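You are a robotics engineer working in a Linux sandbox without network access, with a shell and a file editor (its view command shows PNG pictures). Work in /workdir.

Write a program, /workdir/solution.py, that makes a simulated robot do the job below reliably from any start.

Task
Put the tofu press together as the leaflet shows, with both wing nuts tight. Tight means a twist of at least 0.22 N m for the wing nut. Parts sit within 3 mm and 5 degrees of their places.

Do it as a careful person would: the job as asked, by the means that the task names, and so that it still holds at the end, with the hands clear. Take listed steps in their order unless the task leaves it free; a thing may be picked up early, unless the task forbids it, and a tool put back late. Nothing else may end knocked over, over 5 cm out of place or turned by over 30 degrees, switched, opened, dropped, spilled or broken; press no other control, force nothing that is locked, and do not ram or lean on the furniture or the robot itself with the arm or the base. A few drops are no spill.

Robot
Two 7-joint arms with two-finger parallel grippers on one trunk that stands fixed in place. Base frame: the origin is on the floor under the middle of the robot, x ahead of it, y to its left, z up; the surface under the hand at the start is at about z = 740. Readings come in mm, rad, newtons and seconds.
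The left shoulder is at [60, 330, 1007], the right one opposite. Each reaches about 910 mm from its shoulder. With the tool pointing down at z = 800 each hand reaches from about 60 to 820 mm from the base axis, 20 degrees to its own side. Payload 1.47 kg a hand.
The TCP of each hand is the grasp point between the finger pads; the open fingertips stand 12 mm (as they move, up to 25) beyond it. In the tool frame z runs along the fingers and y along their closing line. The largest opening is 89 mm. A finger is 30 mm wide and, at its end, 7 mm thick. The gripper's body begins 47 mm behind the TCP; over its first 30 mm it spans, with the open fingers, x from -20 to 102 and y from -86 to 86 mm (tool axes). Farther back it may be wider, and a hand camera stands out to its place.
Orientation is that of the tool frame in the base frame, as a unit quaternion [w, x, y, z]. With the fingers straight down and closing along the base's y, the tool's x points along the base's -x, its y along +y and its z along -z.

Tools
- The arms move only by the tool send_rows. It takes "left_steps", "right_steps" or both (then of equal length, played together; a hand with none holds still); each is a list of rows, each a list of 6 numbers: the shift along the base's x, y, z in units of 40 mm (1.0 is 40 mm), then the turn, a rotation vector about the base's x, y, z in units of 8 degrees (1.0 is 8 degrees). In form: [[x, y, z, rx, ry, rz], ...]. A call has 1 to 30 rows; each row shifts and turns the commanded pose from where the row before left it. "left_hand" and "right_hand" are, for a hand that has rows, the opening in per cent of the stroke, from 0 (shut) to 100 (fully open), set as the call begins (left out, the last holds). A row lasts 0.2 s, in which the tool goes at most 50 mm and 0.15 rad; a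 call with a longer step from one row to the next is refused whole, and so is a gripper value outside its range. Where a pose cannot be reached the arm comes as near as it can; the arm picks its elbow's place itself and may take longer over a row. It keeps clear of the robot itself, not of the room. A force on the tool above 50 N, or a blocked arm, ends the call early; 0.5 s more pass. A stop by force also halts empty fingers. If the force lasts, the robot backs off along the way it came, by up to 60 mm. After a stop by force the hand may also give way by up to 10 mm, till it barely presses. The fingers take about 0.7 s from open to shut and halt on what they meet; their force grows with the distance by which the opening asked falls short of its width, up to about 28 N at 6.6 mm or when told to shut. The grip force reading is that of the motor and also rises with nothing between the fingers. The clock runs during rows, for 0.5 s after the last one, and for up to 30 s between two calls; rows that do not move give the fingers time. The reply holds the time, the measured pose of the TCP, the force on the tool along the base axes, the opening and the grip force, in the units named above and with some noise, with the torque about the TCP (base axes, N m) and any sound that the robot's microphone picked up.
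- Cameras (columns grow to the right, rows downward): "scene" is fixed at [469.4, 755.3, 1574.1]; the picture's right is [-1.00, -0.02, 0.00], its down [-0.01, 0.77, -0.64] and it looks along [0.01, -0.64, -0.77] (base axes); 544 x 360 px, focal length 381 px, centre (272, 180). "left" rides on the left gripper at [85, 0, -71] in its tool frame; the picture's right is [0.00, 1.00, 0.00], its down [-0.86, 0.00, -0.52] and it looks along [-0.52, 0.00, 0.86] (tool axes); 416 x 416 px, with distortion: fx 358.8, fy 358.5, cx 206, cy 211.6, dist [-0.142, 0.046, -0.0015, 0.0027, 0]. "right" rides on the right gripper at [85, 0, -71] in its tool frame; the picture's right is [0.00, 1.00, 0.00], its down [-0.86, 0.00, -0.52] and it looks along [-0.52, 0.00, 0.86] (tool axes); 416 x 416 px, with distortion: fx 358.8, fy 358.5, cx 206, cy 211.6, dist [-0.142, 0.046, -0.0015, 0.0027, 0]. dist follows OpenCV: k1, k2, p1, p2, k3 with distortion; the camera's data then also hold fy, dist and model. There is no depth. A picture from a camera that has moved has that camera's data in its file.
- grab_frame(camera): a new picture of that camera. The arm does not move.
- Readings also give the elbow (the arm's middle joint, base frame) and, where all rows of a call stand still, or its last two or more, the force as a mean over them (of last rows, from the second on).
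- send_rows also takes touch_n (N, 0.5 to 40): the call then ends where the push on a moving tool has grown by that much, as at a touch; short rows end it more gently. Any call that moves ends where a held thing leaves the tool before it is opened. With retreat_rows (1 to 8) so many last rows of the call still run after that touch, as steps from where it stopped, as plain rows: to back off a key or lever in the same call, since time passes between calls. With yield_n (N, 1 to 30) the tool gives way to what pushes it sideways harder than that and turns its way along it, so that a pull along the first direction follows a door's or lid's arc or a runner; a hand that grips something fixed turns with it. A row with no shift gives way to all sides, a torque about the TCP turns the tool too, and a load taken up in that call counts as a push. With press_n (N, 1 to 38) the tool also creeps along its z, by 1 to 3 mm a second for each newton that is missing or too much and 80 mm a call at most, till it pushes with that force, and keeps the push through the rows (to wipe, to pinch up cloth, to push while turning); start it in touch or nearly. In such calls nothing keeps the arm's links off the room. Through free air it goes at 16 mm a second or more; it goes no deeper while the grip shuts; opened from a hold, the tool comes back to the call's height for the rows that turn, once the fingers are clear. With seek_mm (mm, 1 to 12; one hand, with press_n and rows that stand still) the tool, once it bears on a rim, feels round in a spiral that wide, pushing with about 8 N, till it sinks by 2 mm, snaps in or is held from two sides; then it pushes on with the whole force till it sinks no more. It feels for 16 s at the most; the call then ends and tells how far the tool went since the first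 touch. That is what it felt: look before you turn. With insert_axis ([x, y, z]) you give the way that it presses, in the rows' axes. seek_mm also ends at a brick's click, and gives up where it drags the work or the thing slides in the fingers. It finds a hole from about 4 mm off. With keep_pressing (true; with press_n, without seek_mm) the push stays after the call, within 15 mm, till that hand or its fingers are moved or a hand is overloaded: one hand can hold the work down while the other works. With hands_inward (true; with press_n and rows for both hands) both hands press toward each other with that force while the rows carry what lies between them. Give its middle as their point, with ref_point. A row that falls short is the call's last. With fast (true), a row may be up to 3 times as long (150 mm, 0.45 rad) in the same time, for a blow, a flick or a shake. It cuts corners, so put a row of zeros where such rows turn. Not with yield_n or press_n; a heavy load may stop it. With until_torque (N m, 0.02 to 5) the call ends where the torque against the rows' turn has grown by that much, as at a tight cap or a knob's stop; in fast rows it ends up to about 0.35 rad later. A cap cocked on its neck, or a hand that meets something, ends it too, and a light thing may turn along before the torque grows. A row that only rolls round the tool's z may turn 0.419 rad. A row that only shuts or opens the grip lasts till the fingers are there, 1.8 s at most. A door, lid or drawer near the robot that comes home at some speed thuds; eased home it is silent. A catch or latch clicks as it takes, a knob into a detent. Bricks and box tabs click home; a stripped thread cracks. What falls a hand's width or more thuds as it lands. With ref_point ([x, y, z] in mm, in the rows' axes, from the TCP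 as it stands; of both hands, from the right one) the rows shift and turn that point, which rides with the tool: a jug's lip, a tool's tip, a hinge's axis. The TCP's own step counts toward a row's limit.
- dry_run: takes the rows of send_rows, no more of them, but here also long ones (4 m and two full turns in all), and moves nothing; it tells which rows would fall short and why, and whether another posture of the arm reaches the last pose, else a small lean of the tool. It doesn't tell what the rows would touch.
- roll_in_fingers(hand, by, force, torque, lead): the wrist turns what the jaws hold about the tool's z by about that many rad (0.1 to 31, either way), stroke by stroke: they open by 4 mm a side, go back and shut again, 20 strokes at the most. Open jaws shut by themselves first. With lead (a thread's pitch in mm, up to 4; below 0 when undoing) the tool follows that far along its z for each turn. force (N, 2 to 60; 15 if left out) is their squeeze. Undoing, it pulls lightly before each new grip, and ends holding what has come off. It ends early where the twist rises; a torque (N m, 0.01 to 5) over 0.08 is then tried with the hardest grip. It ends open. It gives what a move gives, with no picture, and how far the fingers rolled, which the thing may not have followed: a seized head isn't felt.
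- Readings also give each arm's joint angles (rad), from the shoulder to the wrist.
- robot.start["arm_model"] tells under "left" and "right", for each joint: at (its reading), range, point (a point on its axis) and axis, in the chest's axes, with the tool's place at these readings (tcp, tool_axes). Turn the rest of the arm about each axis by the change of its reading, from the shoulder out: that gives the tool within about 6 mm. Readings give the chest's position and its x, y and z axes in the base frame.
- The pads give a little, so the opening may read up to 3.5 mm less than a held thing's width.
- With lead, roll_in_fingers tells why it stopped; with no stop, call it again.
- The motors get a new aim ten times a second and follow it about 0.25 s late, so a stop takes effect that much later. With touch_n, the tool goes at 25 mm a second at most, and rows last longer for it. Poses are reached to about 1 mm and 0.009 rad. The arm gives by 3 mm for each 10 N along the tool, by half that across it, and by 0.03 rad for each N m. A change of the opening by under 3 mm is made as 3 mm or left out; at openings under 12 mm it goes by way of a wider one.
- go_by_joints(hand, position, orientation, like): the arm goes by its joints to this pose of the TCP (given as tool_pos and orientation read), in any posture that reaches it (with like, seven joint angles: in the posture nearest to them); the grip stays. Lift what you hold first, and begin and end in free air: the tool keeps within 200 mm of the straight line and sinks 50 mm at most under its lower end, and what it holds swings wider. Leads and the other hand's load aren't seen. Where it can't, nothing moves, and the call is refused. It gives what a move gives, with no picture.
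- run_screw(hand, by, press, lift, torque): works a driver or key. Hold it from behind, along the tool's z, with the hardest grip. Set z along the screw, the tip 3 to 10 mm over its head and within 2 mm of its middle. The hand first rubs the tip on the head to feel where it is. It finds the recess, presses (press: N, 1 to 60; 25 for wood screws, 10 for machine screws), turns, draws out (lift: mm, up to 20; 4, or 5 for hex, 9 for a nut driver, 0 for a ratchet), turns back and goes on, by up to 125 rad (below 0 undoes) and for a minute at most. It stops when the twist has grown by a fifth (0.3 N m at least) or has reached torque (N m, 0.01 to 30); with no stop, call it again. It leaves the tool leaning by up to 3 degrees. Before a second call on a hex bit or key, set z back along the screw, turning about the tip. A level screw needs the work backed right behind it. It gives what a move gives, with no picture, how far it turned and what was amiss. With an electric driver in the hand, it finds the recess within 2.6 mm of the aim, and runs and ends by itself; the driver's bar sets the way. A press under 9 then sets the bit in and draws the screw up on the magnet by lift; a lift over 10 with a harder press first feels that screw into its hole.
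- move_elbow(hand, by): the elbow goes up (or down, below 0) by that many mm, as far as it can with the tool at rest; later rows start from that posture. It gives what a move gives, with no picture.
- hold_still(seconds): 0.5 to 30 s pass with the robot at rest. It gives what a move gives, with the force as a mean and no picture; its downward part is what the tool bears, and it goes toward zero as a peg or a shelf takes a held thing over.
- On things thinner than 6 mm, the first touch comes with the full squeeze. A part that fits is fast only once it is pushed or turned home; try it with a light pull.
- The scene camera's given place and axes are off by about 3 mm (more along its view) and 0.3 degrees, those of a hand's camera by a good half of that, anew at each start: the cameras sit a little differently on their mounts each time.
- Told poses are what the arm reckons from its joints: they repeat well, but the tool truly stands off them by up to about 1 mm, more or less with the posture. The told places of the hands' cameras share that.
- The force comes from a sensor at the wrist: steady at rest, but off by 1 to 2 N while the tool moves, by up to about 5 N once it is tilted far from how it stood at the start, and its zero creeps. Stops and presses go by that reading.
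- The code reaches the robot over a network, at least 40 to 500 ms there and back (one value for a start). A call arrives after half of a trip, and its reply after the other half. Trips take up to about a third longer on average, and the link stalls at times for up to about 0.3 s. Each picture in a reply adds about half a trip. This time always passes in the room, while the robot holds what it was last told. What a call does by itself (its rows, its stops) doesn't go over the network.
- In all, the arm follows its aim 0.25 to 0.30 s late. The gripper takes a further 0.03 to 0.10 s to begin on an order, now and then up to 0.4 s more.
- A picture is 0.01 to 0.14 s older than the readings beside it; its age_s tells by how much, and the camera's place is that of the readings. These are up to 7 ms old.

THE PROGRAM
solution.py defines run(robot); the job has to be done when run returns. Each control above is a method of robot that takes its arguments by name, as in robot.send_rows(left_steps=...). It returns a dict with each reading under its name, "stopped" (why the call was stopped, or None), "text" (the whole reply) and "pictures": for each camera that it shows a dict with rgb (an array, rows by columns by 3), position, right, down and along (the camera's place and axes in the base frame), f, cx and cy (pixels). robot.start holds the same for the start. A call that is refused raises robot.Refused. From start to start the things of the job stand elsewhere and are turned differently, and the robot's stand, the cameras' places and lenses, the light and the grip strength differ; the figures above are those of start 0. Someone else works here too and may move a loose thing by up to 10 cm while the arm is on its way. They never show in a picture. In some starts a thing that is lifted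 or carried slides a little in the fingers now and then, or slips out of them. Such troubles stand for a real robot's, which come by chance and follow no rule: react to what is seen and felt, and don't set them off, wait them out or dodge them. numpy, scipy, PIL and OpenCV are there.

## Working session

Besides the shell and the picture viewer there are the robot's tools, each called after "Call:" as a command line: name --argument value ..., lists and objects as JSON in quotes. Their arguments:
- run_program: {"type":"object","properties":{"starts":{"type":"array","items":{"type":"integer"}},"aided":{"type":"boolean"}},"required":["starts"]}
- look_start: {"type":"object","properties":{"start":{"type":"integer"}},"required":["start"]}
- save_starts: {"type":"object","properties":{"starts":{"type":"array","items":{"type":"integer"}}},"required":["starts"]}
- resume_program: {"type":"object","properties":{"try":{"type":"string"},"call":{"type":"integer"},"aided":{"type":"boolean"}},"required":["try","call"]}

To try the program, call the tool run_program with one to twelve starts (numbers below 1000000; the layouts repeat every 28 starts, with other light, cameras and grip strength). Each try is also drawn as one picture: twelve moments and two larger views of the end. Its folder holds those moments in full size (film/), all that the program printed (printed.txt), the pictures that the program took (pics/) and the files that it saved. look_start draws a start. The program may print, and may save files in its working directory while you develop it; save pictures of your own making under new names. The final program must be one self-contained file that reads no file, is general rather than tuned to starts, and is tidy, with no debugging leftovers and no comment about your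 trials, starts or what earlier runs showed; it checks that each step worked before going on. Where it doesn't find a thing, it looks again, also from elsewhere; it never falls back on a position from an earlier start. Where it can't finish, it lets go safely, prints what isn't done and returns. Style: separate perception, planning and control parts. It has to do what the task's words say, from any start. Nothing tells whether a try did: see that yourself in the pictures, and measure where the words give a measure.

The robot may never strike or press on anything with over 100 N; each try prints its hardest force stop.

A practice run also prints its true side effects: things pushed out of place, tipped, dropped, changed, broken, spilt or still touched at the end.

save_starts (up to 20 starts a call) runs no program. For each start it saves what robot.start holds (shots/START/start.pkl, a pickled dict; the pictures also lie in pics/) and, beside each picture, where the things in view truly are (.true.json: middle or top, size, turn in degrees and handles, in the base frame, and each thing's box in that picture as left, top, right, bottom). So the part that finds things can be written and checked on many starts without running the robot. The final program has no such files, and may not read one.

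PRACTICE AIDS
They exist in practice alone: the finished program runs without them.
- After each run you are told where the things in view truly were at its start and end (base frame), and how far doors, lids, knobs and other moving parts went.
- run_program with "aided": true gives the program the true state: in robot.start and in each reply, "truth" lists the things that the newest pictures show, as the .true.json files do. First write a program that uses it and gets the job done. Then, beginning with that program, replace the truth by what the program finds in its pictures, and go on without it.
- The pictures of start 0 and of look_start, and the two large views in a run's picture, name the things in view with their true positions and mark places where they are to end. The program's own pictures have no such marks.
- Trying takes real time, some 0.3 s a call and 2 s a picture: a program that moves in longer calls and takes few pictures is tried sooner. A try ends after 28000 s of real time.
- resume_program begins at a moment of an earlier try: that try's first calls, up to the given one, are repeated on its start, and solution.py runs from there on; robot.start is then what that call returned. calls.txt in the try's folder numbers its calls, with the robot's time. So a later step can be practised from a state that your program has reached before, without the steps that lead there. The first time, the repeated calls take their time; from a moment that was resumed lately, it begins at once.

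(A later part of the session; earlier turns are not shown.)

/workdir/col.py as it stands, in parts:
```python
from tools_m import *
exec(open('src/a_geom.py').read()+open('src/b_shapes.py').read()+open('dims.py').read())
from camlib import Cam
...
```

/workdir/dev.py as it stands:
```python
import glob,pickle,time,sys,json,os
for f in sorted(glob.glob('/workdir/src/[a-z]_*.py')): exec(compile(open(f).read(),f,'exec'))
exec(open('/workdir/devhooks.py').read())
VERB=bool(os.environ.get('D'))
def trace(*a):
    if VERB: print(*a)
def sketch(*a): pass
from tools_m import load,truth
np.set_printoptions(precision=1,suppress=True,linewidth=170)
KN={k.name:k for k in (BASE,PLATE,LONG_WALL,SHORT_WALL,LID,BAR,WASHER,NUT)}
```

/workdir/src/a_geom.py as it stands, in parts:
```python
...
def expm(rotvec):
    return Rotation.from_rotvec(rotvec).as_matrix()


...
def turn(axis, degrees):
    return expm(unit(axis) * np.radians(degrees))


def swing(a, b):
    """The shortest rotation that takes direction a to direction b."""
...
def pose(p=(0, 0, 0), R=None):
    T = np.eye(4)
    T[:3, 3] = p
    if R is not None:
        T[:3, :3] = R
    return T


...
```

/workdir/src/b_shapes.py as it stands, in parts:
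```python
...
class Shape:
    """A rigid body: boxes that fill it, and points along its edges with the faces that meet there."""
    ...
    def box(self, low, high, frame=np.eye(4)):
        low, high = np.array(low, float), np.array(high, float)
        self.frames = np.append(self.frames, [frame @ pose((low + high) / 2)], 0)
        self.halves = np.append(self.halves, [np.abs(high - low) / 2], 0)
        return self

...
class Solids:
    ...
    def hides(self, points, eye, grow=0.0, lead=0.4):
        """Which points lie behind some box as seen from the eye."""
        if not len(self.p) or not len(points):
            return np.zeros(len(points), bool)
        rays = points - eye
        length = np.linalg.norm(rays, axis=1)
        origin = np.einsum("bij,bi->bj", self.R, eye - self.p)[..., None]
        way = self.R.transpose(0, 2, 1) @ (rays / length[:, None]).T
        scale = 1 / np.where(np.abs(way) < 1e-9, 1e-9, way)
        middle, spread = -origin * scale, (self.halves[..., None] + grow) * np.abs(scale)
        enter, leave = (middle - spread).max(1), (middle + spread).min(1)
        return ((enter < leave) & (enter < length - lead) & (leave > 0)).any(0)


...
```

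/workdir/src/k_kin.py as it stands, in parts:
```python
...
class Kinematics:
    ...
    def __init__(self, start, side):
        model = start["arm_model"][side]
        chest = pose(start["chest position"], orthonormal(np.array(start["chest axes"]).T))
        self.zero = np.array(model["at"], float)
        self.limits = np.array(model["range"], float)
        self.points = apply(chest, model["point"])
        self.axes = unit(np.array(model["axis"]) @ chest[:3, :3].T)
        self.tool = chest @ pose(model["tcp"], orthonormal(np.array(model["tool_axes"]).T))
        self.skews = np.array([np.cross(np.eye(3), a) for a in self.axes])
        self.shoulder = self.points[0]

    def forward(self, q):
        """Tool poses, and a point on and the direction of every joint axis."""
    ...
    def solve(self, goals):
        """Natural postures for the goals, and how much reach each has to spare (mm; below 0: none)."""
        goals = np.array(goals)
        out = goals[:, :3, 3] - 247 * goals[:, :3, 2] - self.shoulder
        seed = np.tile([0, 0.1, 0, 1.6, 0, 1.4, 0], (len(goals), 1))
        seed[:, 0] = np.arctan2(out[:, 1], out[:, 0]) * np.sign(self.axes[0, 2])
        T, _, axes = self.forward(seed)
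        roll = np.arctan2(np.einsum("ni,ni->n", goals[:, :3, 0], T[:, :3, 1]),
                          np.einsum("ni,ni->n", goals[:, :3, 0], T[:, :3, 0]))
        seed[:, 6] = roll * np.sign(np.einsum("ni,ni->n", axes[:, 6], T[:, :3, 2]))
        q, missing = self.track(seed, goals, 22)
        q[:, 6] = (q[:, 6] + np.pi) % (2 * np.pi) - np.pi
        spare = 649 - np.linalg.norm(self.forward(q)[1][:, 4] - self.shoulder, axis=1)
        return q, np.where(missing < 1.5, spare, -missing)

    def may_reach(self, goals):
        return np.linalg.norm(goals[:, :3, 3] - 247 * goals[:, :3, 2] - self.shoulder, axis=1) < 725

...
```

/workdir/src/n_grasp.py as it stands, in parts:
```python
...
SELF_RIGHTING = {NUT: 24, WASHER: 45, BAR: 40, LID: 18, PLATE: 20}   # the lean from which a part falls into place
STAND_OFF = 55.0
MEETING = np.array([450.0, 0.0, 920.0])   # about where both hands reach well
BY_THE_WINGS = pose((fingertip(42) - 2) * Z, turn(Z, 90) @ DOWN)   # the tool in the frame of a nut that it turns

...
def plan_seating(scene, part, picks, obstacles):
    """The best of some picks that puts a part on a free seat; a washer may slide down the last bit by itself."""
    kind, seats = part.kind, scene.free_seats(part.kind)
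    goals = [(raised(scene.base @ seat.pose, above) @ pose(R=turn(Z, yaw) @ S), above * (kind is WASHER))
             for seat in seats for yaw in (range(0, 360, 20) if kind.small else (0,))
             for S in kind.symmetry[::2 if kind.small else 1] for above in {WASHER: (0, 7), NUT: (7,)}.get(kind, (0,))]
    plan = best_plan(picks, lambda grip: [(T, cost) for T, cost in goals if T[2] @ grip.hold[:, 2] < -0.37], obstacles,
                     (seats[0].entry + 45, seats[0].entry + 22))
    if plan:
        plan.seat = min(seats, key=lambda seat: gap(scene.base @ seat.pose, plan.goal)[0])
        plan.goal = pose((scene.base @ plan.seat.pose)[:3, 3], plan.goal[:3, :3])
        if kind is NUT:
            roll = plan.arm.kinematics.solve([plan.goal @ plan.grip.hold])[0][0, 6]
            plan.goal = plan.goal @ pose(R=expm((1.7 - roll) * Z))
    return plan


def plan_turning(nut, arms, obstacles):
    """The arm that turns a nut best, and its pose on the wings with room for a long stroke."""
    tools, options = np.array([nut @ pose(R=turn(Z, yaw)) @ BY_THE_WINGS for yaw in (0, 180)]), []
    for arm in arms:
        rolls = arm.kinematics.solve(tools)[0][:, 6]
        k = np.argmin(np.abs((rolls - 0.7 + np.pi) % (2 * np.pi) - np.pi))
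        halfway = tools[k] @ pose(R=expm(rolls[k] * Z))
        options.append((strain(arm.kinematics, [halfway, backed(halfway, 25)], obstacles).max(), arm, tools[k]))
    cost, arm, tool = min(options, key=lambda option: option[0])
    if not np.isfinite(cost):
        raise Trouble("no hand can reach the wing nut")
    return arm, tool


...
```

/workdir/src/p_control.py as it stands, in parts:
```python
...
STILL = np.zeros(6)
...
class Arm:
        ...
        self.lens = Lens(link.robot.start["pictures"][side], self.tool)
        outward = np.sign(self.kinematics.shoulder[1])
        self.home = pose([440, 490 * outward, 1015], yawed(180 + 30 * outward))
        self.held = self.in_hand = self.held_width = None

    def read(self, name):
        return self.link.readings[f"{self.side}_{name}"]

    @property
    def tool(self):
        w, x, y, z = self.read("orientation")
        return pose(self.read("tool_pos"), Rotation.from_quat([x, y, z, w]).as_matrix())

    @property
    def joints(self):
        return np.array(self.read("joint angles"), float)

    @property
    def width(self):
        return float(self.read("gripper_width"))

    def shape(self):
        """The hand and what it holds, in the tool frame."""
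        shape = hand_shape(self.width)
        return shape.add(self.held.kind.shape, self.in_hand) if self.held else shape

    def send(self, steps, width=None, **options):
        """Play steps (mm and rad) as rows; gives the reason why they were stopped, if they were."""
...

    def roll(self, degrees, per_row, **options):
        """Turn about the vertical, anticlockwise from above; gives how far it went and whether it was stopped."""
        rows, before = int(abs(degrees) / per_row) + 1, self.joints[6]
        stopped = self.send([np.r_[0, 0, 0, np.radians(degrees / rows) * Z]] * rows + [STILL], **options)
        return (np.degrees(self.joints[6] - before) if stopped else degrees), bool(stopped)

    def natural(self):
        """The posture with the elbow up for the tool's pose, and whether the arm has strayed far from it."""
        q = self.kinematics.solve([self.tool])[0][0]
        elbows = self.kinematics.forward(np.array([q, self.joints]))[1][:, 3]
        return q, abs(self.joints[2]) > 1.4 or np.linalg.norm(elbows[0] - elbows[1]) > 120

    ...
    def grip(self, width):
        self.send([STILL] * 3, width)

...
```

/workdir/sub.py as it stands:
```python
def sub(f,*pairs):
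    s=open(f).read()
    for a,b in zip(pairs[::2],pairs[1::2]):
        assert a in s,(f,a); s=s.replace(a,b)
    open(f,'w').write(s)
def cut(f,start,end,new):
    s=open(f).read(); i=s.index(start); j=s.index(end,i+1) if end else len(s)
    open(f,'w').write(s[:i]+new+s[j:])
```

```bash
cd /workdir && cut -c1-190 runs/014_start3/trace.txt | grep -v "follow\|found\|twist" | head -150
```

```text
51 long wall SEAT left cost 2.2 [594.7 243.3 787.7] tilt 0.17 lean 0.17 0.05 w 10 skew 0 firm True to [514.1 -51.4 801.8] 0.05
55    confirm [-0.2 -0.1 0.1 -0.1 0.2 0.0] q 0.82 p 0.75 n 166
57    at part [0.3 -0.9 0.2 0.3 -0.2 0.1] False
58    gripped 9.9 10 (0.20 -0.10 0.20)
63    held q 0.64 84 [1.1 0.4 -0.0 0.2 -0.0 0.2] slid 0.74 [1.5 0.4 -0.7 0.2 -0.5 0.2]
63    press q 0.82 [-0.2 -0.1 -0.1 0.1 -0.0 0.0]
65    held q 0.77 84 [-0.1 0.1 0.1 -0.1 -0.2 -0.1] slid 0.78 [0.0 0.1 0.5 -0.1 0.1 -0.1]
65    press q 0.80 [-0.0 -0.1 0.0 -0.1 0.0 -0.0]
67       above [-4.5 -2.0 19.7] [4.9 4.3 -0.3] [0.2 0.1 -0.6] [0.0 0.0 0.0]
68       touch [-3.8 -2.5 9.7] [5.0 3.8 -0.2] [0.2 -0.2 0.3] [0.7 0.1 0.2]
71       end [1.6 0.0 4.9] [-0.0 4.5 -0.2] [-0.8 0.3 -0.3] [0.1 -0.5 -0.1]
73    left 2.4 [0.1 -2.1 -2.4 0.4 0.2 0.1]
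77    held q 0.74 82 [0.0 -0.2 0.0 -0.1 -0.3 -0.1] slid 0.76 [-0.1 -0.2 0.5 -0.1 -0.4 -0.1]
77    press q 0.82 [0.2 0.0 -0.1 0.1 -0.0 0.0]
79    held q 0.78 83 [0.3 0.3 0.1 0.2 -0.2 0.1] slid 0.79 [0.4 0.3 0.4 0.2 -0.0 0.1]
79    press q 0.81 [-0.2 0.0 -0.0 -0.0 0.0 -0.0]
80       above [-4.5 -1.9 20.5] [4.7 3.9 0.1] [0.0 0.0 -0.4] [0.2 -0.1 -0.1]
81       touch [-3.6 -2.3 9.8] [4.8 3.5 0.2] [0.3 -0.5 0.4] [0.7 -0.3 0.1]
87    held q 0.11 83 [-0.3 0.0 -0.0 0.0 0.1 0.0] slid 0.22 [4.6 -0.0 -3.2 -0.1 -2.0 -0.1]
87    press q 0.83 [0.2 0.7 -0.2 -0.0 -0.0 -0.1]
90    held q 0.20 78 [0.2 -0.0 -0.0 0.0 -0.0 -0.1] slid 0.39 [4.5 0.0 -0.7 -0.1 -0.4 0.0]
90    press q 0.81 [0.0 0.0 0.4 -0.0 0.0 -0.0]
92    held q 0.38 74 [-0.1 0.1 -0.1 0.1 -0.1 0.1] slid 0.33 [0.7 0.1 3.3 0.0 0.8 0.1]
92    press q 0.80 [-0.3 0.1 0.1 0.0 -0.0 0.0]
93       above [-4.0 -2.7 19.6] [5.1 4.3 -0.0] [0.2 -0.1 -0.6] [0.0 -0.1 0.0]
94       touch [-4.3 -2.5 3.1] [5.1 4.3 -0.0] [0.1 -0.1 -0.3] [0.2 -0.2 0.0]
97       end [3.3 0.0 -0.9] [-0.1 3.8 -0.0] [-0.0 -0.2 -0.5] [0.2 -0.4 0.1]
99    left -2.1 [-0.5 -2.8 2.1 0.8 0.2 -0.1]
104    press q 0.85 [0.2 -0.5 -0.0 -0.0 0.0 0.1]
104    seated? q 0.47 394 [0.6 0.5 1.4 -0.0 -2.5 0.1]
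108    press q 0.81 [-0.0 -0.0 0.1 0.0 -0.0 -0.0]
108    seated? q 0.42 674 [1.3 0.1 3.2 0.3 -2.4 0.1]
114    review press bar [674.0 -52.0 763.0] q 0.91 p 0.84 n 556
114    review nylon washer [397.0 -61.0 758.0] q 0.80 p 0.74 n 199
114    guess long wall [514.0 -50.0 805.0] q 0.38 p 0.79 n 801
114 TROUBLE the long wall is not on its seat
116 long wall SEAT right cost 1.9 [514.0 -38.9 806.2] tilt 2.5 lean 2.5 0.03 w 10 skew 0 firm True to [514.0 -51.3 801.9] 0.03
120    confirm [1.7 0.5 3.4 -1.3 0.4 0.0] q 0.67 p 0.78 n 168
123    at part [-0.1 -0.7 -0.2 0.1 0.2 0.1] False
124    gripped 9.9 10 (0.10 -0.10 0.30)
127    held q 0.48 81 [-0.1 0.3 0.0 0.2 0.0 0.6] slid 0.73 [0.4 0.6 3.7 0.7 1.1 0.2]
127    press q 0.85 [1.7 1.4 -0.3 -0.1 0.0 -0.0]
130    held q 0.77 99 [0.1 0.1 -0.2 -0.1 0.2 -0.3] slid 0.78 [0.1 0.1 -0.4 -0.1 0.2 -0.3]
130    press q 0.83 [-0.0 -0.3 0.3 0.0 0.0 0.0]
132       above [-4.2 -2.7 20.0] [5.2 4.4 0.4] [0.1 0.5 -0.5] [0.2 0.5 0.1]
133       touch [-3.0 -2.2 7.1] [5.0 3.5 0.4] [-0.1 0.4 -0.1] [-0.6 0.5 0.0]
136       end [0.0 -0.2 2.3] [0.3 4.0 0.0] [-1.5 -0.0 -0.5] [0.2 0.3 -0.1]
138    left -0.07 [0.0 0.8 0.1 -0.5 0.1 -0.2]
143    press q 0.90 [0.0 -0.0 -0.3 -0.0 0.1 0.0]
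143    seated? q 0.86 427 [-0.7 -0.1 -0.1 0.0 0.0 -0.0]
143 long wall SEAT left cost 3.5 [674.7 243.3 787.7] tilt 0.17 lean 0.17 0.08 w 10 skew 0 firm True to [585.7 -50.3 801.6] 0.08
147    confirm [-0.3 -0.3 0.1 -0.2 0.2 -0.0] q 0.81 p 0.62 n 166
149    at part [-0.0 -0.4 -0.4 -0.1 0.0 0.2] False
150    gripped 9.9 10 (0.10 0.10 0.20)
155    held q 0.64 83 [1.5 0.4 0.1 0.2 -0.2 0.2] slid 0.70 [1.9 0.4 -0.2 0.2 -0.2 0.2]
155    press q 0.79 [-1.6 -1.0 0.1 0.0 -0.0 0.0]
157    held q 0.68 86 [0.3 0.2 -0.1 0.0 -0.2 -0.1] slid 0.69 [0.3 0.2 -0.3 0.0 -0.3 -0.1]
157    press q 0.76 [-0.1 0.5 -0.0 0.0 -0.0 -0.0]
159       above [-3.7 -2.0 19.7] [5.2 4.0 0.6] [-0.2 0.3 -0.6] [0.6 -0.4 0.1]
160       touch [-3.6 -2.4 8.1] [5.2 3.8 0.6] [-0.2 0.3 0.3] [1.0 -0.5 0.1]
163       end [0.4 -0.2 3.9] [0.1 4.0 0.4] [-1.0 -0.0 -0.8] [-0.4 -0.6 -0.4]
165    left 0.35 [-0.5 -0.6 -0.4 -0.3 0.2 -0.1]
170    press q 0.73 [0.0 -0.6 0.1 -0.0 0.1 0.0]
170    seated? q 0.83 436 [0.7 -0.4 0.1 -0.2 0.0 0.1]
170 short wall SEAT right cost 2.7 [674.9 -295.8 779.5] tilt 0.17 lean 0.17 0.04 w 10 skew 0 firm True to [549.0 -51.4 809.9] 0.04
174    confirm [0.5 0.1 0.1 -0.1 0.2 0.0] q 0.89 p 0.85 n 119
176    at part [0.0 -0.4 0.1 -0.1 -0.0 0.1] False
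177    gripped 9.9 10 (0.50 0.20 0.00)
181    held q 0.58 77 [0.4 0.1 0.0 0.1 0.0 0.0] slid 0.57 [0.6 0.1 -0.0 0.1 -0.1 0.0]
181    press q 0.74 [1.5 1.1 -0.1 -0.1 0.0 0.1]
183    held q 0.74 77 [0.2 -0.0 -0.0 0.1 -0.1 -0.0] slid 0.75 [-0.2 -0.0 0.3 0.0 -0.4 0.0]
183    press q 0.71 [0.1 0.3 0.2 0.0 -0.0 -0.1]
185    left -0.27 [0.1 0.1 0.3 0.4 -0.2 0.1]
190    press q 0.76 [-0.1 -0.4 -0.3 -0.0 -0.0 -0.0]
190    seated? q 0.81 262 [-0.0 -0.3 -0.1 0.0 -0.2 -0.1]
196    review nylon washer [396.0 -61.0 758.0] q 0.84 p 0.78 n 199
196    review nylon washer [410.0 122.0 758.0] q 0.83 p 0.74 n 199
196 short wall SEAT right cost 14.7 [525.9 -297.5 779.4] tilt 0.44 lean 30.1 30.0 w 10 skew 0 firm True to [550.6 27.6 809.5] 0.08
199    confirm [-0.3 2.5 0.3 -0.1 0.5 -0.1] q 0.76 p 0.67 n 119
201    at part [-0.1 0.1 -0.0 0.0 0.2 -0.2] False
202    gripped 9.9 10 (0.80 -0.40 0.70)
207    held q 0.60 74 [-0.6 -0.3 -0.1 -0.1 0.0 0.0] slid 0.64 [-1.2 -0.3 0.4 -0.2 0.0 0.0]
207    press q 0.69 [0.3 -0.1 -0.1 0.1 0.0 0.1]
209    held q 0.63 75 [0.0 -0.0 0.0 0.0 0.0 0.1] slid 0.67 [-0.5 -0.0 0.6 0.1 -0.0 0.1]
209    press q 0.63 [0.0 0.3 -0.1 -0.0 -0.0 -0.1]
215    left 0.30 [-0.1 -0.4 -0.3 0.1 0.1 -0.1]
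220    press q 0.76 [-0.2 -0.4 0.2 -0.1 0.0 -0.0]
220    seated? q 0.89 268 [0.5 0.0 0.1 -0.0 -0.0 0.2]
220 short wall SEAT right cost 17.2 [600.9 -297.0 779.5] tilt 0.92 lean 30.1 30.1 w 10 skew 0 firm True to [550.7 -128.6 809.8] 0.11
224    confirm [-0.4 1.7 0.1 -0.1 1.0 -0.3] q 0.74 p 0.60 n 119
227    at part [0.1 -0.1 -0.1 0.2 -0.2 -0.0] False
228    gripped 9.9 10 (0.50 -0.80 0.40)
232    held q 0.67 70 [-0.2 0.3 0.1 -0.0 -0.4 0.2] slid 0.66 [-0.3 0.3 0.2 -0.0 -0.4 0.2]
232    press q 0.68 [-0.2 0.2 0.1 0.0 -0.0 0.1]
234    held q 0.70 73 [0.3 0.2 -0.0 -0.0 -0.0 -0.1] slid 0.71 [0.3 0.2 -0.0 -0.0 -0.0 -0.1]
234    press q 0.65 [0.4 0.1 -0.1 0.0 -0.0 -0.1]
238    left -0.26 [0.3 -0.0 0.3 0.0 -0.1 0.1]
243    press q 0.72 [-0.2 0.1 0.2 -0.0 0.0 -0.0]
243    seated? q 0.84 269 [0.1 -0.2 -0.0 0.2 -0.0 -0.0]
243 pressing lid SEAT right cost 1.2 [472.8 -444.8 790.8] tilt 0.09 lean 0.09 0.07 w 20 skew 0 firm True to [550.7 -89.3 821.0] 0.07
246    confirm [0.7 0.5 -0.1 -0.1 0.0 -0.1] q 0.73 p 0.87 n 206
248    at part [-0.0 -0.7 0.1 0.1 0.1 0.2] False
249    gripped 20.0 20 (0.20 0.10 0.60)
252    held q 0.61 159 [-1.3 0.6 -0.1 -0.0 -0.1 0.1] slid 0.63 [-0.4 0.4 -1.3 -0.3 -2.5 0.1]
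252    press q 0.73 [-0.1 -0.1 -0.3 0.0 0.0 0.0]
254    held q 0.50 143 [-0.2 0.1 -0.0 -0.0 0.0 0.0] slid 0.57 [0.8 0.1 -1.4 0.0 -2.4 0.0]
254    press q 0.75 [-0.1 0.1 0.0 0.0 0.0 -0.0]
260    left -0.01 [-0.1 -0.1 0.0 -0.1 0.4 0.3]
265    press q 0.80 [-0.0 -0.0 0.1 -0.0 -0.0 -0.0]
265    seated? q 0.67 232 [0.4 0.0 -0.3 0.1 -0.0 0.0]
265 pressing lid SEAT right cost 3.3 [686.8 -440.9 790.8] tilt 0.13 lean 0.13 0.08 w 20 skew 0 firm True to [550.6 -11.4 820.7] 0.08
268    confirm [0.8 0.2 -0.1 -0.1 0.2 -0.1] q 0.79 p 0.90 n 206
272    at part [-0.3 -0.3 0.2 0.1 0.0 0.2] False
273    gripped 20.0 20 (0.70 -0.10 0.30)
277    held q 0.64 159 [-0.9 0.6 -0.0 -0.3 -0.3 0.2] slid 0.58 [0.7 0.1 -2.0 -0.3 -4.1 0.1]
277    press q 0.68 [-0.1 0.1 -0.2 0.0 -0.0 0.0]
279    held q 0.57 160 [0.2 -0.0 -0.2 0.0 0.1 -0.1] slid 0.59 [0.5 -0.0 -0.6 0.0 -0.4 -0.1]
279    press q 0.69 [-0.0 0.1 0.1 -0.0 -0.0 -0.0]
282    left 0.09 [-0.5 -1.0 -0.1 0.1 0.0 -0.1]
287    press q 0.78 [0.3 -0.0 -0.1 -0.0 0.0 -0.0]
287    seated? q 0.69 251 [0.5 -0.4 -0.1 0.2 -0.1 0.3]
287 press bar SEAT right cost 6.4 [674.0 -51.7 762.6] tilt 0.24 lean 0.24 0.11 w 30 skew 0 firm True to [550.7 -50.0 866.6] 0.11
290    confirm [1.6 0.8 0.1 -0.0 0.2 -0.0] q 0.89 p 0.86 n 138
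292    at part [0.6 -0.1 -0.0 -0.1 0.1 -0.1] False
293    gripped 30.0 30 (0.50 -0.30 0.20)
297    held q 0.74 68 [-0.4 0.5 -0.0 0.1 0.0 -0.0] slid 0.73 [-0.4 0.5 -0.3 0.1 -0.1 -0.0]
297    press q 0.74 [-0.2 -0.1 0.0 0.1 -0.0 0.0]
299    held q 0.73 68 [-0.4 0.1 -0.0 0.0 -0.2 0.1] slid 0.75 [-0.9 0.1 -0.2 0.0 -0.3 0.1]
299    press q 0.74 [-0.1 0.0 -0.2 0.0 -0.0 0.0]
305    left 0.91 [0.0 0.2 -0.9 0.4 0.0 0.0]
310    press q 0.77 [0.5 -0.1 0.1 -0.1 0.0 -0.0]
310    seated? q 0.83 346 [-0.0 0.2 -0.2 -0.3 0.1 0.1]
322    inspect nylon washer [397.5 -60.5 757.7] ((0 0.81 0.79) (0 0.81 0.78) (0 0.81 0.78) (25 0.39 0.69))
335    inspect nylon washer [411.8 123.4 757.6] ((0 0.76 0.71) (0 0.77 0.71) (20 0.41 0.66) (24 0.38 0.58))
335 nylon washer SEAT right cost 11.2 [397.5 -60.5 757.7] tilt 0.03 lean 0.03 0.12 w 24.5 skew 0 firm True to [550.9 -175.2 879.8] 0.12
338    confirm [0.2 -0.0 -0.0 0.0 -0.0 0.1] q 0.77 p 0.76 n 66
340    at part [-0.3 -0.5 0.3 -0.1 -0.1 -0.3] False
341    gripped 23.7 24.5 (-0.30 0.00 0.60)
344    held q 0.45 45 [-0.9 0.1 -0.1 -0.0 -0.0 -0.0] slid 0.53 [-3.9 0.2 3.0 0.0 -2.2 -0.1]
344    press q 0.72 [-0.3 -0.1 -0.2 0.1 -0.0 0.0]
347    held q 0.50 46 [-0.4 0.1 -0.1 -0.0 -0.2 -0.0] slid 0.53 [-0.9 0.1 0.3 0.0 -1.8 0.4]
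347    press q 0.71 [0.3 0.2 -0.0 0.0 -0.0 -0.0]
353    left 13.8 [-0.5 -0.2 -13.8 0.3 -0.1 0.2]
354    sought 13.4 [-0.2 -6.9 -13.4 0.4 0.4 0.2] (0.60 0.60 6.9)
359    held q 0.38 45 [0.5 0.0 0.1 -0.0 -0.1 -0.0] slid 0.59 [0.4 0.1 -0.1 0.1 -4.8 1.0]
359    press q 0.70 [-0.4 0.1 0.1 0.0 0.0 0.0]
362    held q 0.61 45 [-0.3 0.1 -0.1 0.0 -0.1 0.0] slid 0.60 [-0.3 0.1 -0.1 -0.0 -0.1 0.9]
362    press q 0.69 [0.2 -0.2 -0.0 -0.0 0.0 -0.0]
368    left 13.7 [-0.2 0.6 -13.7 0.3 0.1 -0.1]
369    STOP stopped in row 3 (right hand): it sank and bears again, or is held from two sides; the commanded pose is now the measured one
```

```bash
cd /workdir && cut -c1-170 runs/014_start3/trace.txt | grep -v "follow\|found\|twist" | sed -n 151,200p; cat t_plan.py
```

```text
369    sought -7.8 [-0.1 2.8 7.8 0.0 0.7 0.1] (-0.10 -0.10 1.7)
373    press q 0.68 [-0.0 -0.1 -0.0 -0.0 0.0 -0.1]
373    seated? q 0.77 60 [0.8 0.5 0.2 -0.3 0.6 -0.0]
373 nylon washer SEAT left cost 11.7 [411.8 123.4 757.6] tilt 0.03 lean 0.03 0.10 w 24.5 skew 0 firm True to [550.8 74.5 879.1] 0.10
377    confirm [-1.5 -0.7 0.1 0.0 0.0 1.4] q 0.74 p 0.69 n 65
380    at part [0.1 0.5 -0.1 0.1 -0.0 0.2] False
381    gripped 23.2 24.5 (0.20 -0.10 -0.30)
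384    held q 0.32 45 [-1.5 0.1 -0.2 0.0 0.0 -0.0] slid 0.47 [-5.2 0.2 3.2 0.0 -3.7 0.6]
384    press q 0.68 [-1.8 -0.8 0.7 -0.0 -0.1 -0.0]
387    held q 0.58 45 [0.2 0.1 0.0 -0.0 -0.0 -0.0] slid 0.58 [0.5 0.1 -0.3 -0.0 0.0 -0.3]
387    press q 0.65 [0.0 0.2 -0.1 0.0 0.0 -0.0]
389    left 13.5 [-0.6 0.5 -13.5 0.2 0.0 -0.3]
390    sought 13.4 [-0.0 0.4 -13.4 0.5 0.4 -0.3] (2.3 -1.7 7.3)
395    held q 0.52 45 [0.2 0.1 0.0 -0.0 -0.1 -0.0] slid 0.56 [0.9 0.2 -0.7 0.0 -0.2 0.3]
395    press q 0.70 [-0.1 -0.5 -0.1 0.0 0.0 0.1]
397    held q 0.58 44 [0.1 0.1 -0.0 -0.0 -0.1 -0.0] slid 0.60 [0.8 0.1 -0.7 0.0 0.4 -0.3]
397    press q 0.65 [-0.0 0.2 -0.1 -0.0 -0.0 -0.1]
403    left 13.5 [-0.8 -0.1 -13.5 -0.1 -0.1 0.1]
404    STOP stopped in row 3 (left hand): it sank and bears again, or is held from two sides; the commanded pose is now the measured one
404    sought -7.5 [2.6 0.0 7.5 1.8 -0.8 0.2] (0.00 -0.90 0.50)
408    press q 0.59 [-0.1 0.0 0.1 0.0 0.0 0.1]
408    seated? q 0.62 56 [0.7 -2.3 -0.8 0.2 0.4 0.0]
417    inspect wing nut [455.3 -350.5 764.7] ((0 0.76 0.74) (0 0.76 0.74) (12 0.50 0.64) (0 0.76 0.74))
425    inspect wing nut [598.0 -416.1 761.4] ((91 0.74 0.40) (90 0.75 0.41) (71 0.37 0.24) (63 0.32 0.26))
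425 wing nut SEAT right cost 5.4 [455.3 -350.5 764.7] tilt 0.07 lean 0.07 0.07 w 15.5 skew 0 firm True to [548.3 -176.3 894.8] 0.07
428    confirm [0.4 -0.2 -0.0 -0.0 -0.1 -0.1] q 0.77 p 0.63 n 164
430    at part [-0.3 -0.3 -0.1 0.2 0.1 -0.4] False
431    gripped 16.0 15.5 (0.00 0.10 0.30)
434    held q 0.70 137 [-0.6 -0.5 -0.0 -0.1 -0.0 0.2] slid 0.72 [-1.1 -0.5 1.1 -0.1 -4.2 0.3]
434    press q 0.64 [2.2 0.9 0.1 0.0 -0.1 0.0]
436    held q 0.69 143 [-0.0 -0.4 0.0 -0.1 -0.1 0.1] slid 0.70 [-1.3 -0.4 1.9 -0.0 -2.4 0.1]
436    press q 0.59 [-0.0 0.2 -0.2 0.0 0.0 0.0]
442    left 6.9 [0.2 0.4 -6.9 0.1 0.1 0.0]
443    turned 6.6 (-1.4 -5.9 -0.10) 0.02
445    pulled True 8.0 (0.00 -2.7 -4.6)
448    press q 0.67 [0.4 -3.6 0.4 0.0 -0.1 0.2]
448    seated? q 0.66 165 [0.2 0.7 7.8 0.8 0.1 59.7]
449 TROUBLE the right hand was stopped 16 mm and 95 degrees from its aim
454    press q 0.71 [0.1 0.2 -0.3 -0.0 0.1 -0.2]
454    seated? q 0.75 189 [-0.2 -0.3 7.3 0.6 0.7 60.0]
459    stroke 60.8 False 0 False (-0.40 0.30 2.8) -0.03 42.0
463    stroke 60.8 False 0 False (0.10 -0.30 0.10) -0.01 42.0
467    stroke 60.8 False 0 False (0.00 -0.20 0.00) -0.01 42.0
471    stroke 60.8 False 0 False (0.10 -0.20 0.20) 0.00 42.0
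475    stroke 60.8 False 0 False (0.10 -0.20 0.00) -0.01 42.0
479    stroke 60.8 False 0 False (0.00 -0.30 0.20) -0.01 42.0
483    stroke 60.8 False 0 False (0.00 -0.20 0.20) -0.01 42.0
487    stroke 60.8 False 0 False (0.00 -0.20 0.10) -0.01 42.0
491    stroke 60.8 False 0 False (-0.10 -0.20 0.10) -0.01 42.0
495    stroke 60.8 False 0 False (0.00 -0.20 0.00) -0.01 42.0
from dev import *
class FR:
    class Refused(Exception): pass
    def __init__(s,start): s.start=start
def scene_from_rec(n):
    f=f'tmp/scene{n}.pkl'
    sc=Scene(); sc.base,sc.mat,w,ps=pickle.load(open(f,'rb'))
    for fr,h,T in w: s=Shape(); s.frames,s.halves=fr,h; sc.walls.append((s,T))
    sc.parts=[Part(KN[k],T) for k,T in ps]; read_racks(sc); sc.unexplored=[]
    return sc
def tell(tag,part,pl,t0):
    a=part.pose@pl.grip.first; b=pl.goal@pl.grip.hold
    if V_ or tag!='seat' or pl.cost>24: print('  ',tag,part.kind.name,part.pose[:3,3].round(),'%.0f'%angle(part.pose[:3,2],Z),pl.arm.side[0],'cost %.0f'%pl.cost,'w',pl.grip.width,'' if pl.grip.firm else 'rough','lean %.0f %.0f'%(angle(a[:3,2],-Z),angle(b[:3,2],-Z)),'skew',pl.grip.skew,'goal',pl.goal[:3,3].round(),'%.0f'%angle(pl.goal[:3,2],Z),'rise',pl.rise,'%.1fs'%(time.time()-t0))
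def simulate(sc,m):
    for seat in SEATS:
        if not sc.loose(seat.kind): continue
        for k in range(4):
            t0=time.time()
            try: pl,part=plan_next(sc,seat.kind,m.arms,m.obstacles_without); straight=pl.seat
            except Trouble as e: print('   NONE',e,[p.pose[:3,3].round() for p in sc.loose(seat.kind)]); part=sc.loose(seat.kind)[0]; straight=sc.free_seats(seat.kind)[0]; break
            tell('seat' if straight else 'down',part,pl,t0)
            if straight: break
            up=angle(pl.goal[:3,2],Z); up=min(up,180-up) if len(part.kind.symmetry)>2 else up
            if up<=SELF_RIGHTING.get(part.kind,0)+1: part.pose=level_pose(pl.goal,754-part.kind.corners[:,2].min())
            elif part.kind is NUT: part.pose=pose([*pl.goal[:2,3],762],turn(Z,40)@turn(X,90))
            else: part.pose=pl.goal
        part.seat=straight or sc.free_seats(seat.kind)[0]; part.on_base=part.seat.pose; sc.move_base(sc.base)
        if seat.kind is NUT:
            try: plan_turning(raised(part.pose,7),m.arms,sc.obstacles())
            except Trouble as e: print('   ',e)
if __name__=='__main__':
  V_=os.environ.get('V')
  for n in map(int,sys.argv[1:]):
    sc=scene_from_rec(n); m=Mover(FR(load(n%28)),sc); print(n); T0=time.time()
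    simulate(sc,m); print('   total %.0fs'%(time.time()-T0))
```

```bash
cd /workdir && cat > tmp/e1.py <<'EOF'
from sub import *
sub('src/b_shapes.py', "(enter < length - lead) & (leave > 0))", "(enter < length - lead) & (enter > 0))")
sub('src/k_kin.py',
 "        self.shoulder = self.points[0]\n",
 "        self.shoulder = self.points[0]\n        self.sense = np.sign(self.axes[6] @ self.tool[:3, 2])\n",
 """        seed[:, 6] = roll * np.sign(np.einsum("ni,ni->n", axes[:, 6], T[:, :3, 2]))
""", """        seed[:, 6] = roll * self.sense
""",
 "        T, _, axes = self.forward(seed)\n", "        T = self.forward(seed)[0]\n",
 """    def may_reach(""", '''    def winding(self, goals):
        """How far the wrist is wound clockwise from the middle of its range at these goals (degrees)."""
        return np.degrees(self.sense * self.solve(goals)[0][:, 6])

    def forearm(self, q):
        """A box round the forearm in this posture, and its pose."""
        elbow, wrist = self.forward(np.array([q]))[1][0, 3:5]
        return Shape().box([-50, -50, -50], [50, 50, np.linalg.norm(wrist - elbow)]), pose(elbow, swing(Z, wrist - elbow))

    def may_reach(''')
sub('src/n_grasp.py',
 """            roll = plan.arm.kinematics.solve([plan.goal @ plan.grip.hold])[0][0, 6]
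            plan.goal = plan.goal @ pose(R=expm((1.7 - roll) * Z))
""", """            winding = plan.arm.kinematics.winding([plan.goal @ plan.grip.hold])[0]
            plan.goal = plan.goal @ pose(R=turn(Z, winding + WINDING - 20))
""",
 """        rolls = arm.kinematics.solve(tools)[0][:, 6]
        k = np.argmin(np.abs((rolls - 0.7 + np.pi) % (2 * np.pi) - np.pi))
        halfway = tools[k] @ pose(R=expm(rolls[k] * Z))
""", """        windings = arm.kinematics.winding(tools)
        k = np.argmin(np.abs(windings + 40))
        halfway = tools[k] @ pose(R=turn(Z, -windings[k]))
""",
 "STAND_OFF = 55.0\n", "STAND_OFF = 55.0\nWINDING = 115.0   # how far a wrist rolls either way without the elbow having to give\n")
sub('src/p_control.py',
 '''    def shape(self):
        """The hand and what''', '''    @property
    def winding(self):
        return np.degrees(self.kinematics.sense * self.joints[6])

    def shape(self):
        """The hand and what''')
cut('src/p_control.py', '    def roll(self', '    def natural', '''    def roll(self, degrees, per_row, **options):
        """Turn about the vertical, clockwise from above; gives how far it went and whether it was stopped."""
        rows, before = int(abs(degrees) / per_row) + 1, self.winding
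        stopped = self.send([np.r_[0, 0, 0, -np.radians(degrees / rows) * Z]] * rows + [STILL], **options)
        return (self.winding - before if stopped else degrees), bool(stopped)

''')
EOF
python tmp/e1.py && cat src/a_geom.py | sed -n 1,96p | grep -n "def \|import" && grep -n "def swing" -A12 src/a_geom.py
```

```text
1:import contextlib
2:import copy
3:import functools
4:import itertools
6:import cv2
7:import numpy as np
8:from scipy import ndimage, optimize
9:from scipy.spatial.transform import Rotation
18:def unit(v):
23:def expm(rotvec):
27:def logm(R):
31:def turn(axis, degrees):
35:def swing(a, b):
44:def angle(a, b):
48:def pose(p=(0, 0, 0), R=None):
56:def inv(T):
60:def apply(T, points):
64:def shifted(T, by):
68:def raised(T, by):
72:def nudged(T, step):
77:def offset(A, B):
82:def gap(A, B):
88:def heading(T):
92:def orthonormal(M):
35:def swing(a, b):
36-    """The shortest rotation that takes direction a to direction b."""
37-    a, b = unit(a), unit(b)
38-    axis = np.cross(a, b)
39-    if np.linalg.norm(axis) < 1e-9:
40-        axis = np.cross(a, X if abs(a[0]) < 0.9 else Y)
41-    return expm(unit(axis) * np.arccos(np.clip(a @ b, -1, 1)))
42-
43-
44-def angle(a, b):
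45-    return np.degrees(np.arccos(np.clip(unit(a) @ unit(b), -1, 1)))
46-
47-
```

```bash
cd /workdir && ls runs/014_start3/film && python -c "
from PIL import Image
im=Image.open('runs/014_start3/film.png'); print(im.size)"; cat runs/014_start3/printed.txt | tail -30
```

```text
00_0s.png
01_45s.png
02_113s.png
03_165s.png
04_233s.png
05_334s.png
06_419s.png
07_582s.png
08_820s.png
09_1010s.png
10_1181s.png
11_1375s.png
(1280, 1000)
Trying again: the long wall is not on its seat.
Trying another viewpoint: the right hand was stopped 4 mm and 20 degrees from its aim
Trying again: the right hand was stopped 16 mm and 95 degrees from its aim.
Trying again: the fingers missed the wings.
Trying again: the right hand was stopped 27 mm and 180 degrees from its aim.
Trying again: the wing nut is not on its rod.
Traceback (most recent call last):
  File "solution.py", line 2452, in run
    def run(robot): _run(_Proxy(robot))
                    ~~~~^^^^^^^^^^^^^^^
  File "solution.py", line 2371, in run
    job.do()
    ~~~~~~^^
  File "solution.py", line 2349, in do
    self.persist(self.run_down, max(self.scene.seated(), key=lambda part: part.pose[2, 3]))
    ~~~~~~~~~~~~^^^^^^^^^^^^^^^^^^^^^^^^^^^^^^^^^^^^^^^^^^^^^^^^^^^^^^^^^^^^^^^^^^^^^^^^^^^
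  File "solution.py", line 2301, in persist
    if step(*arguments):
       ~~~~^^^^^^^^^^^^
  File "solution.py", line 2330, in run_down
    above = nut.on_base[2, 3] - nut.seat.pose[2, 3] - 1.2
                                ^^^^^^^^^^^^^
AttributeError: 'NoneType' object has no attribute 'pose'
```

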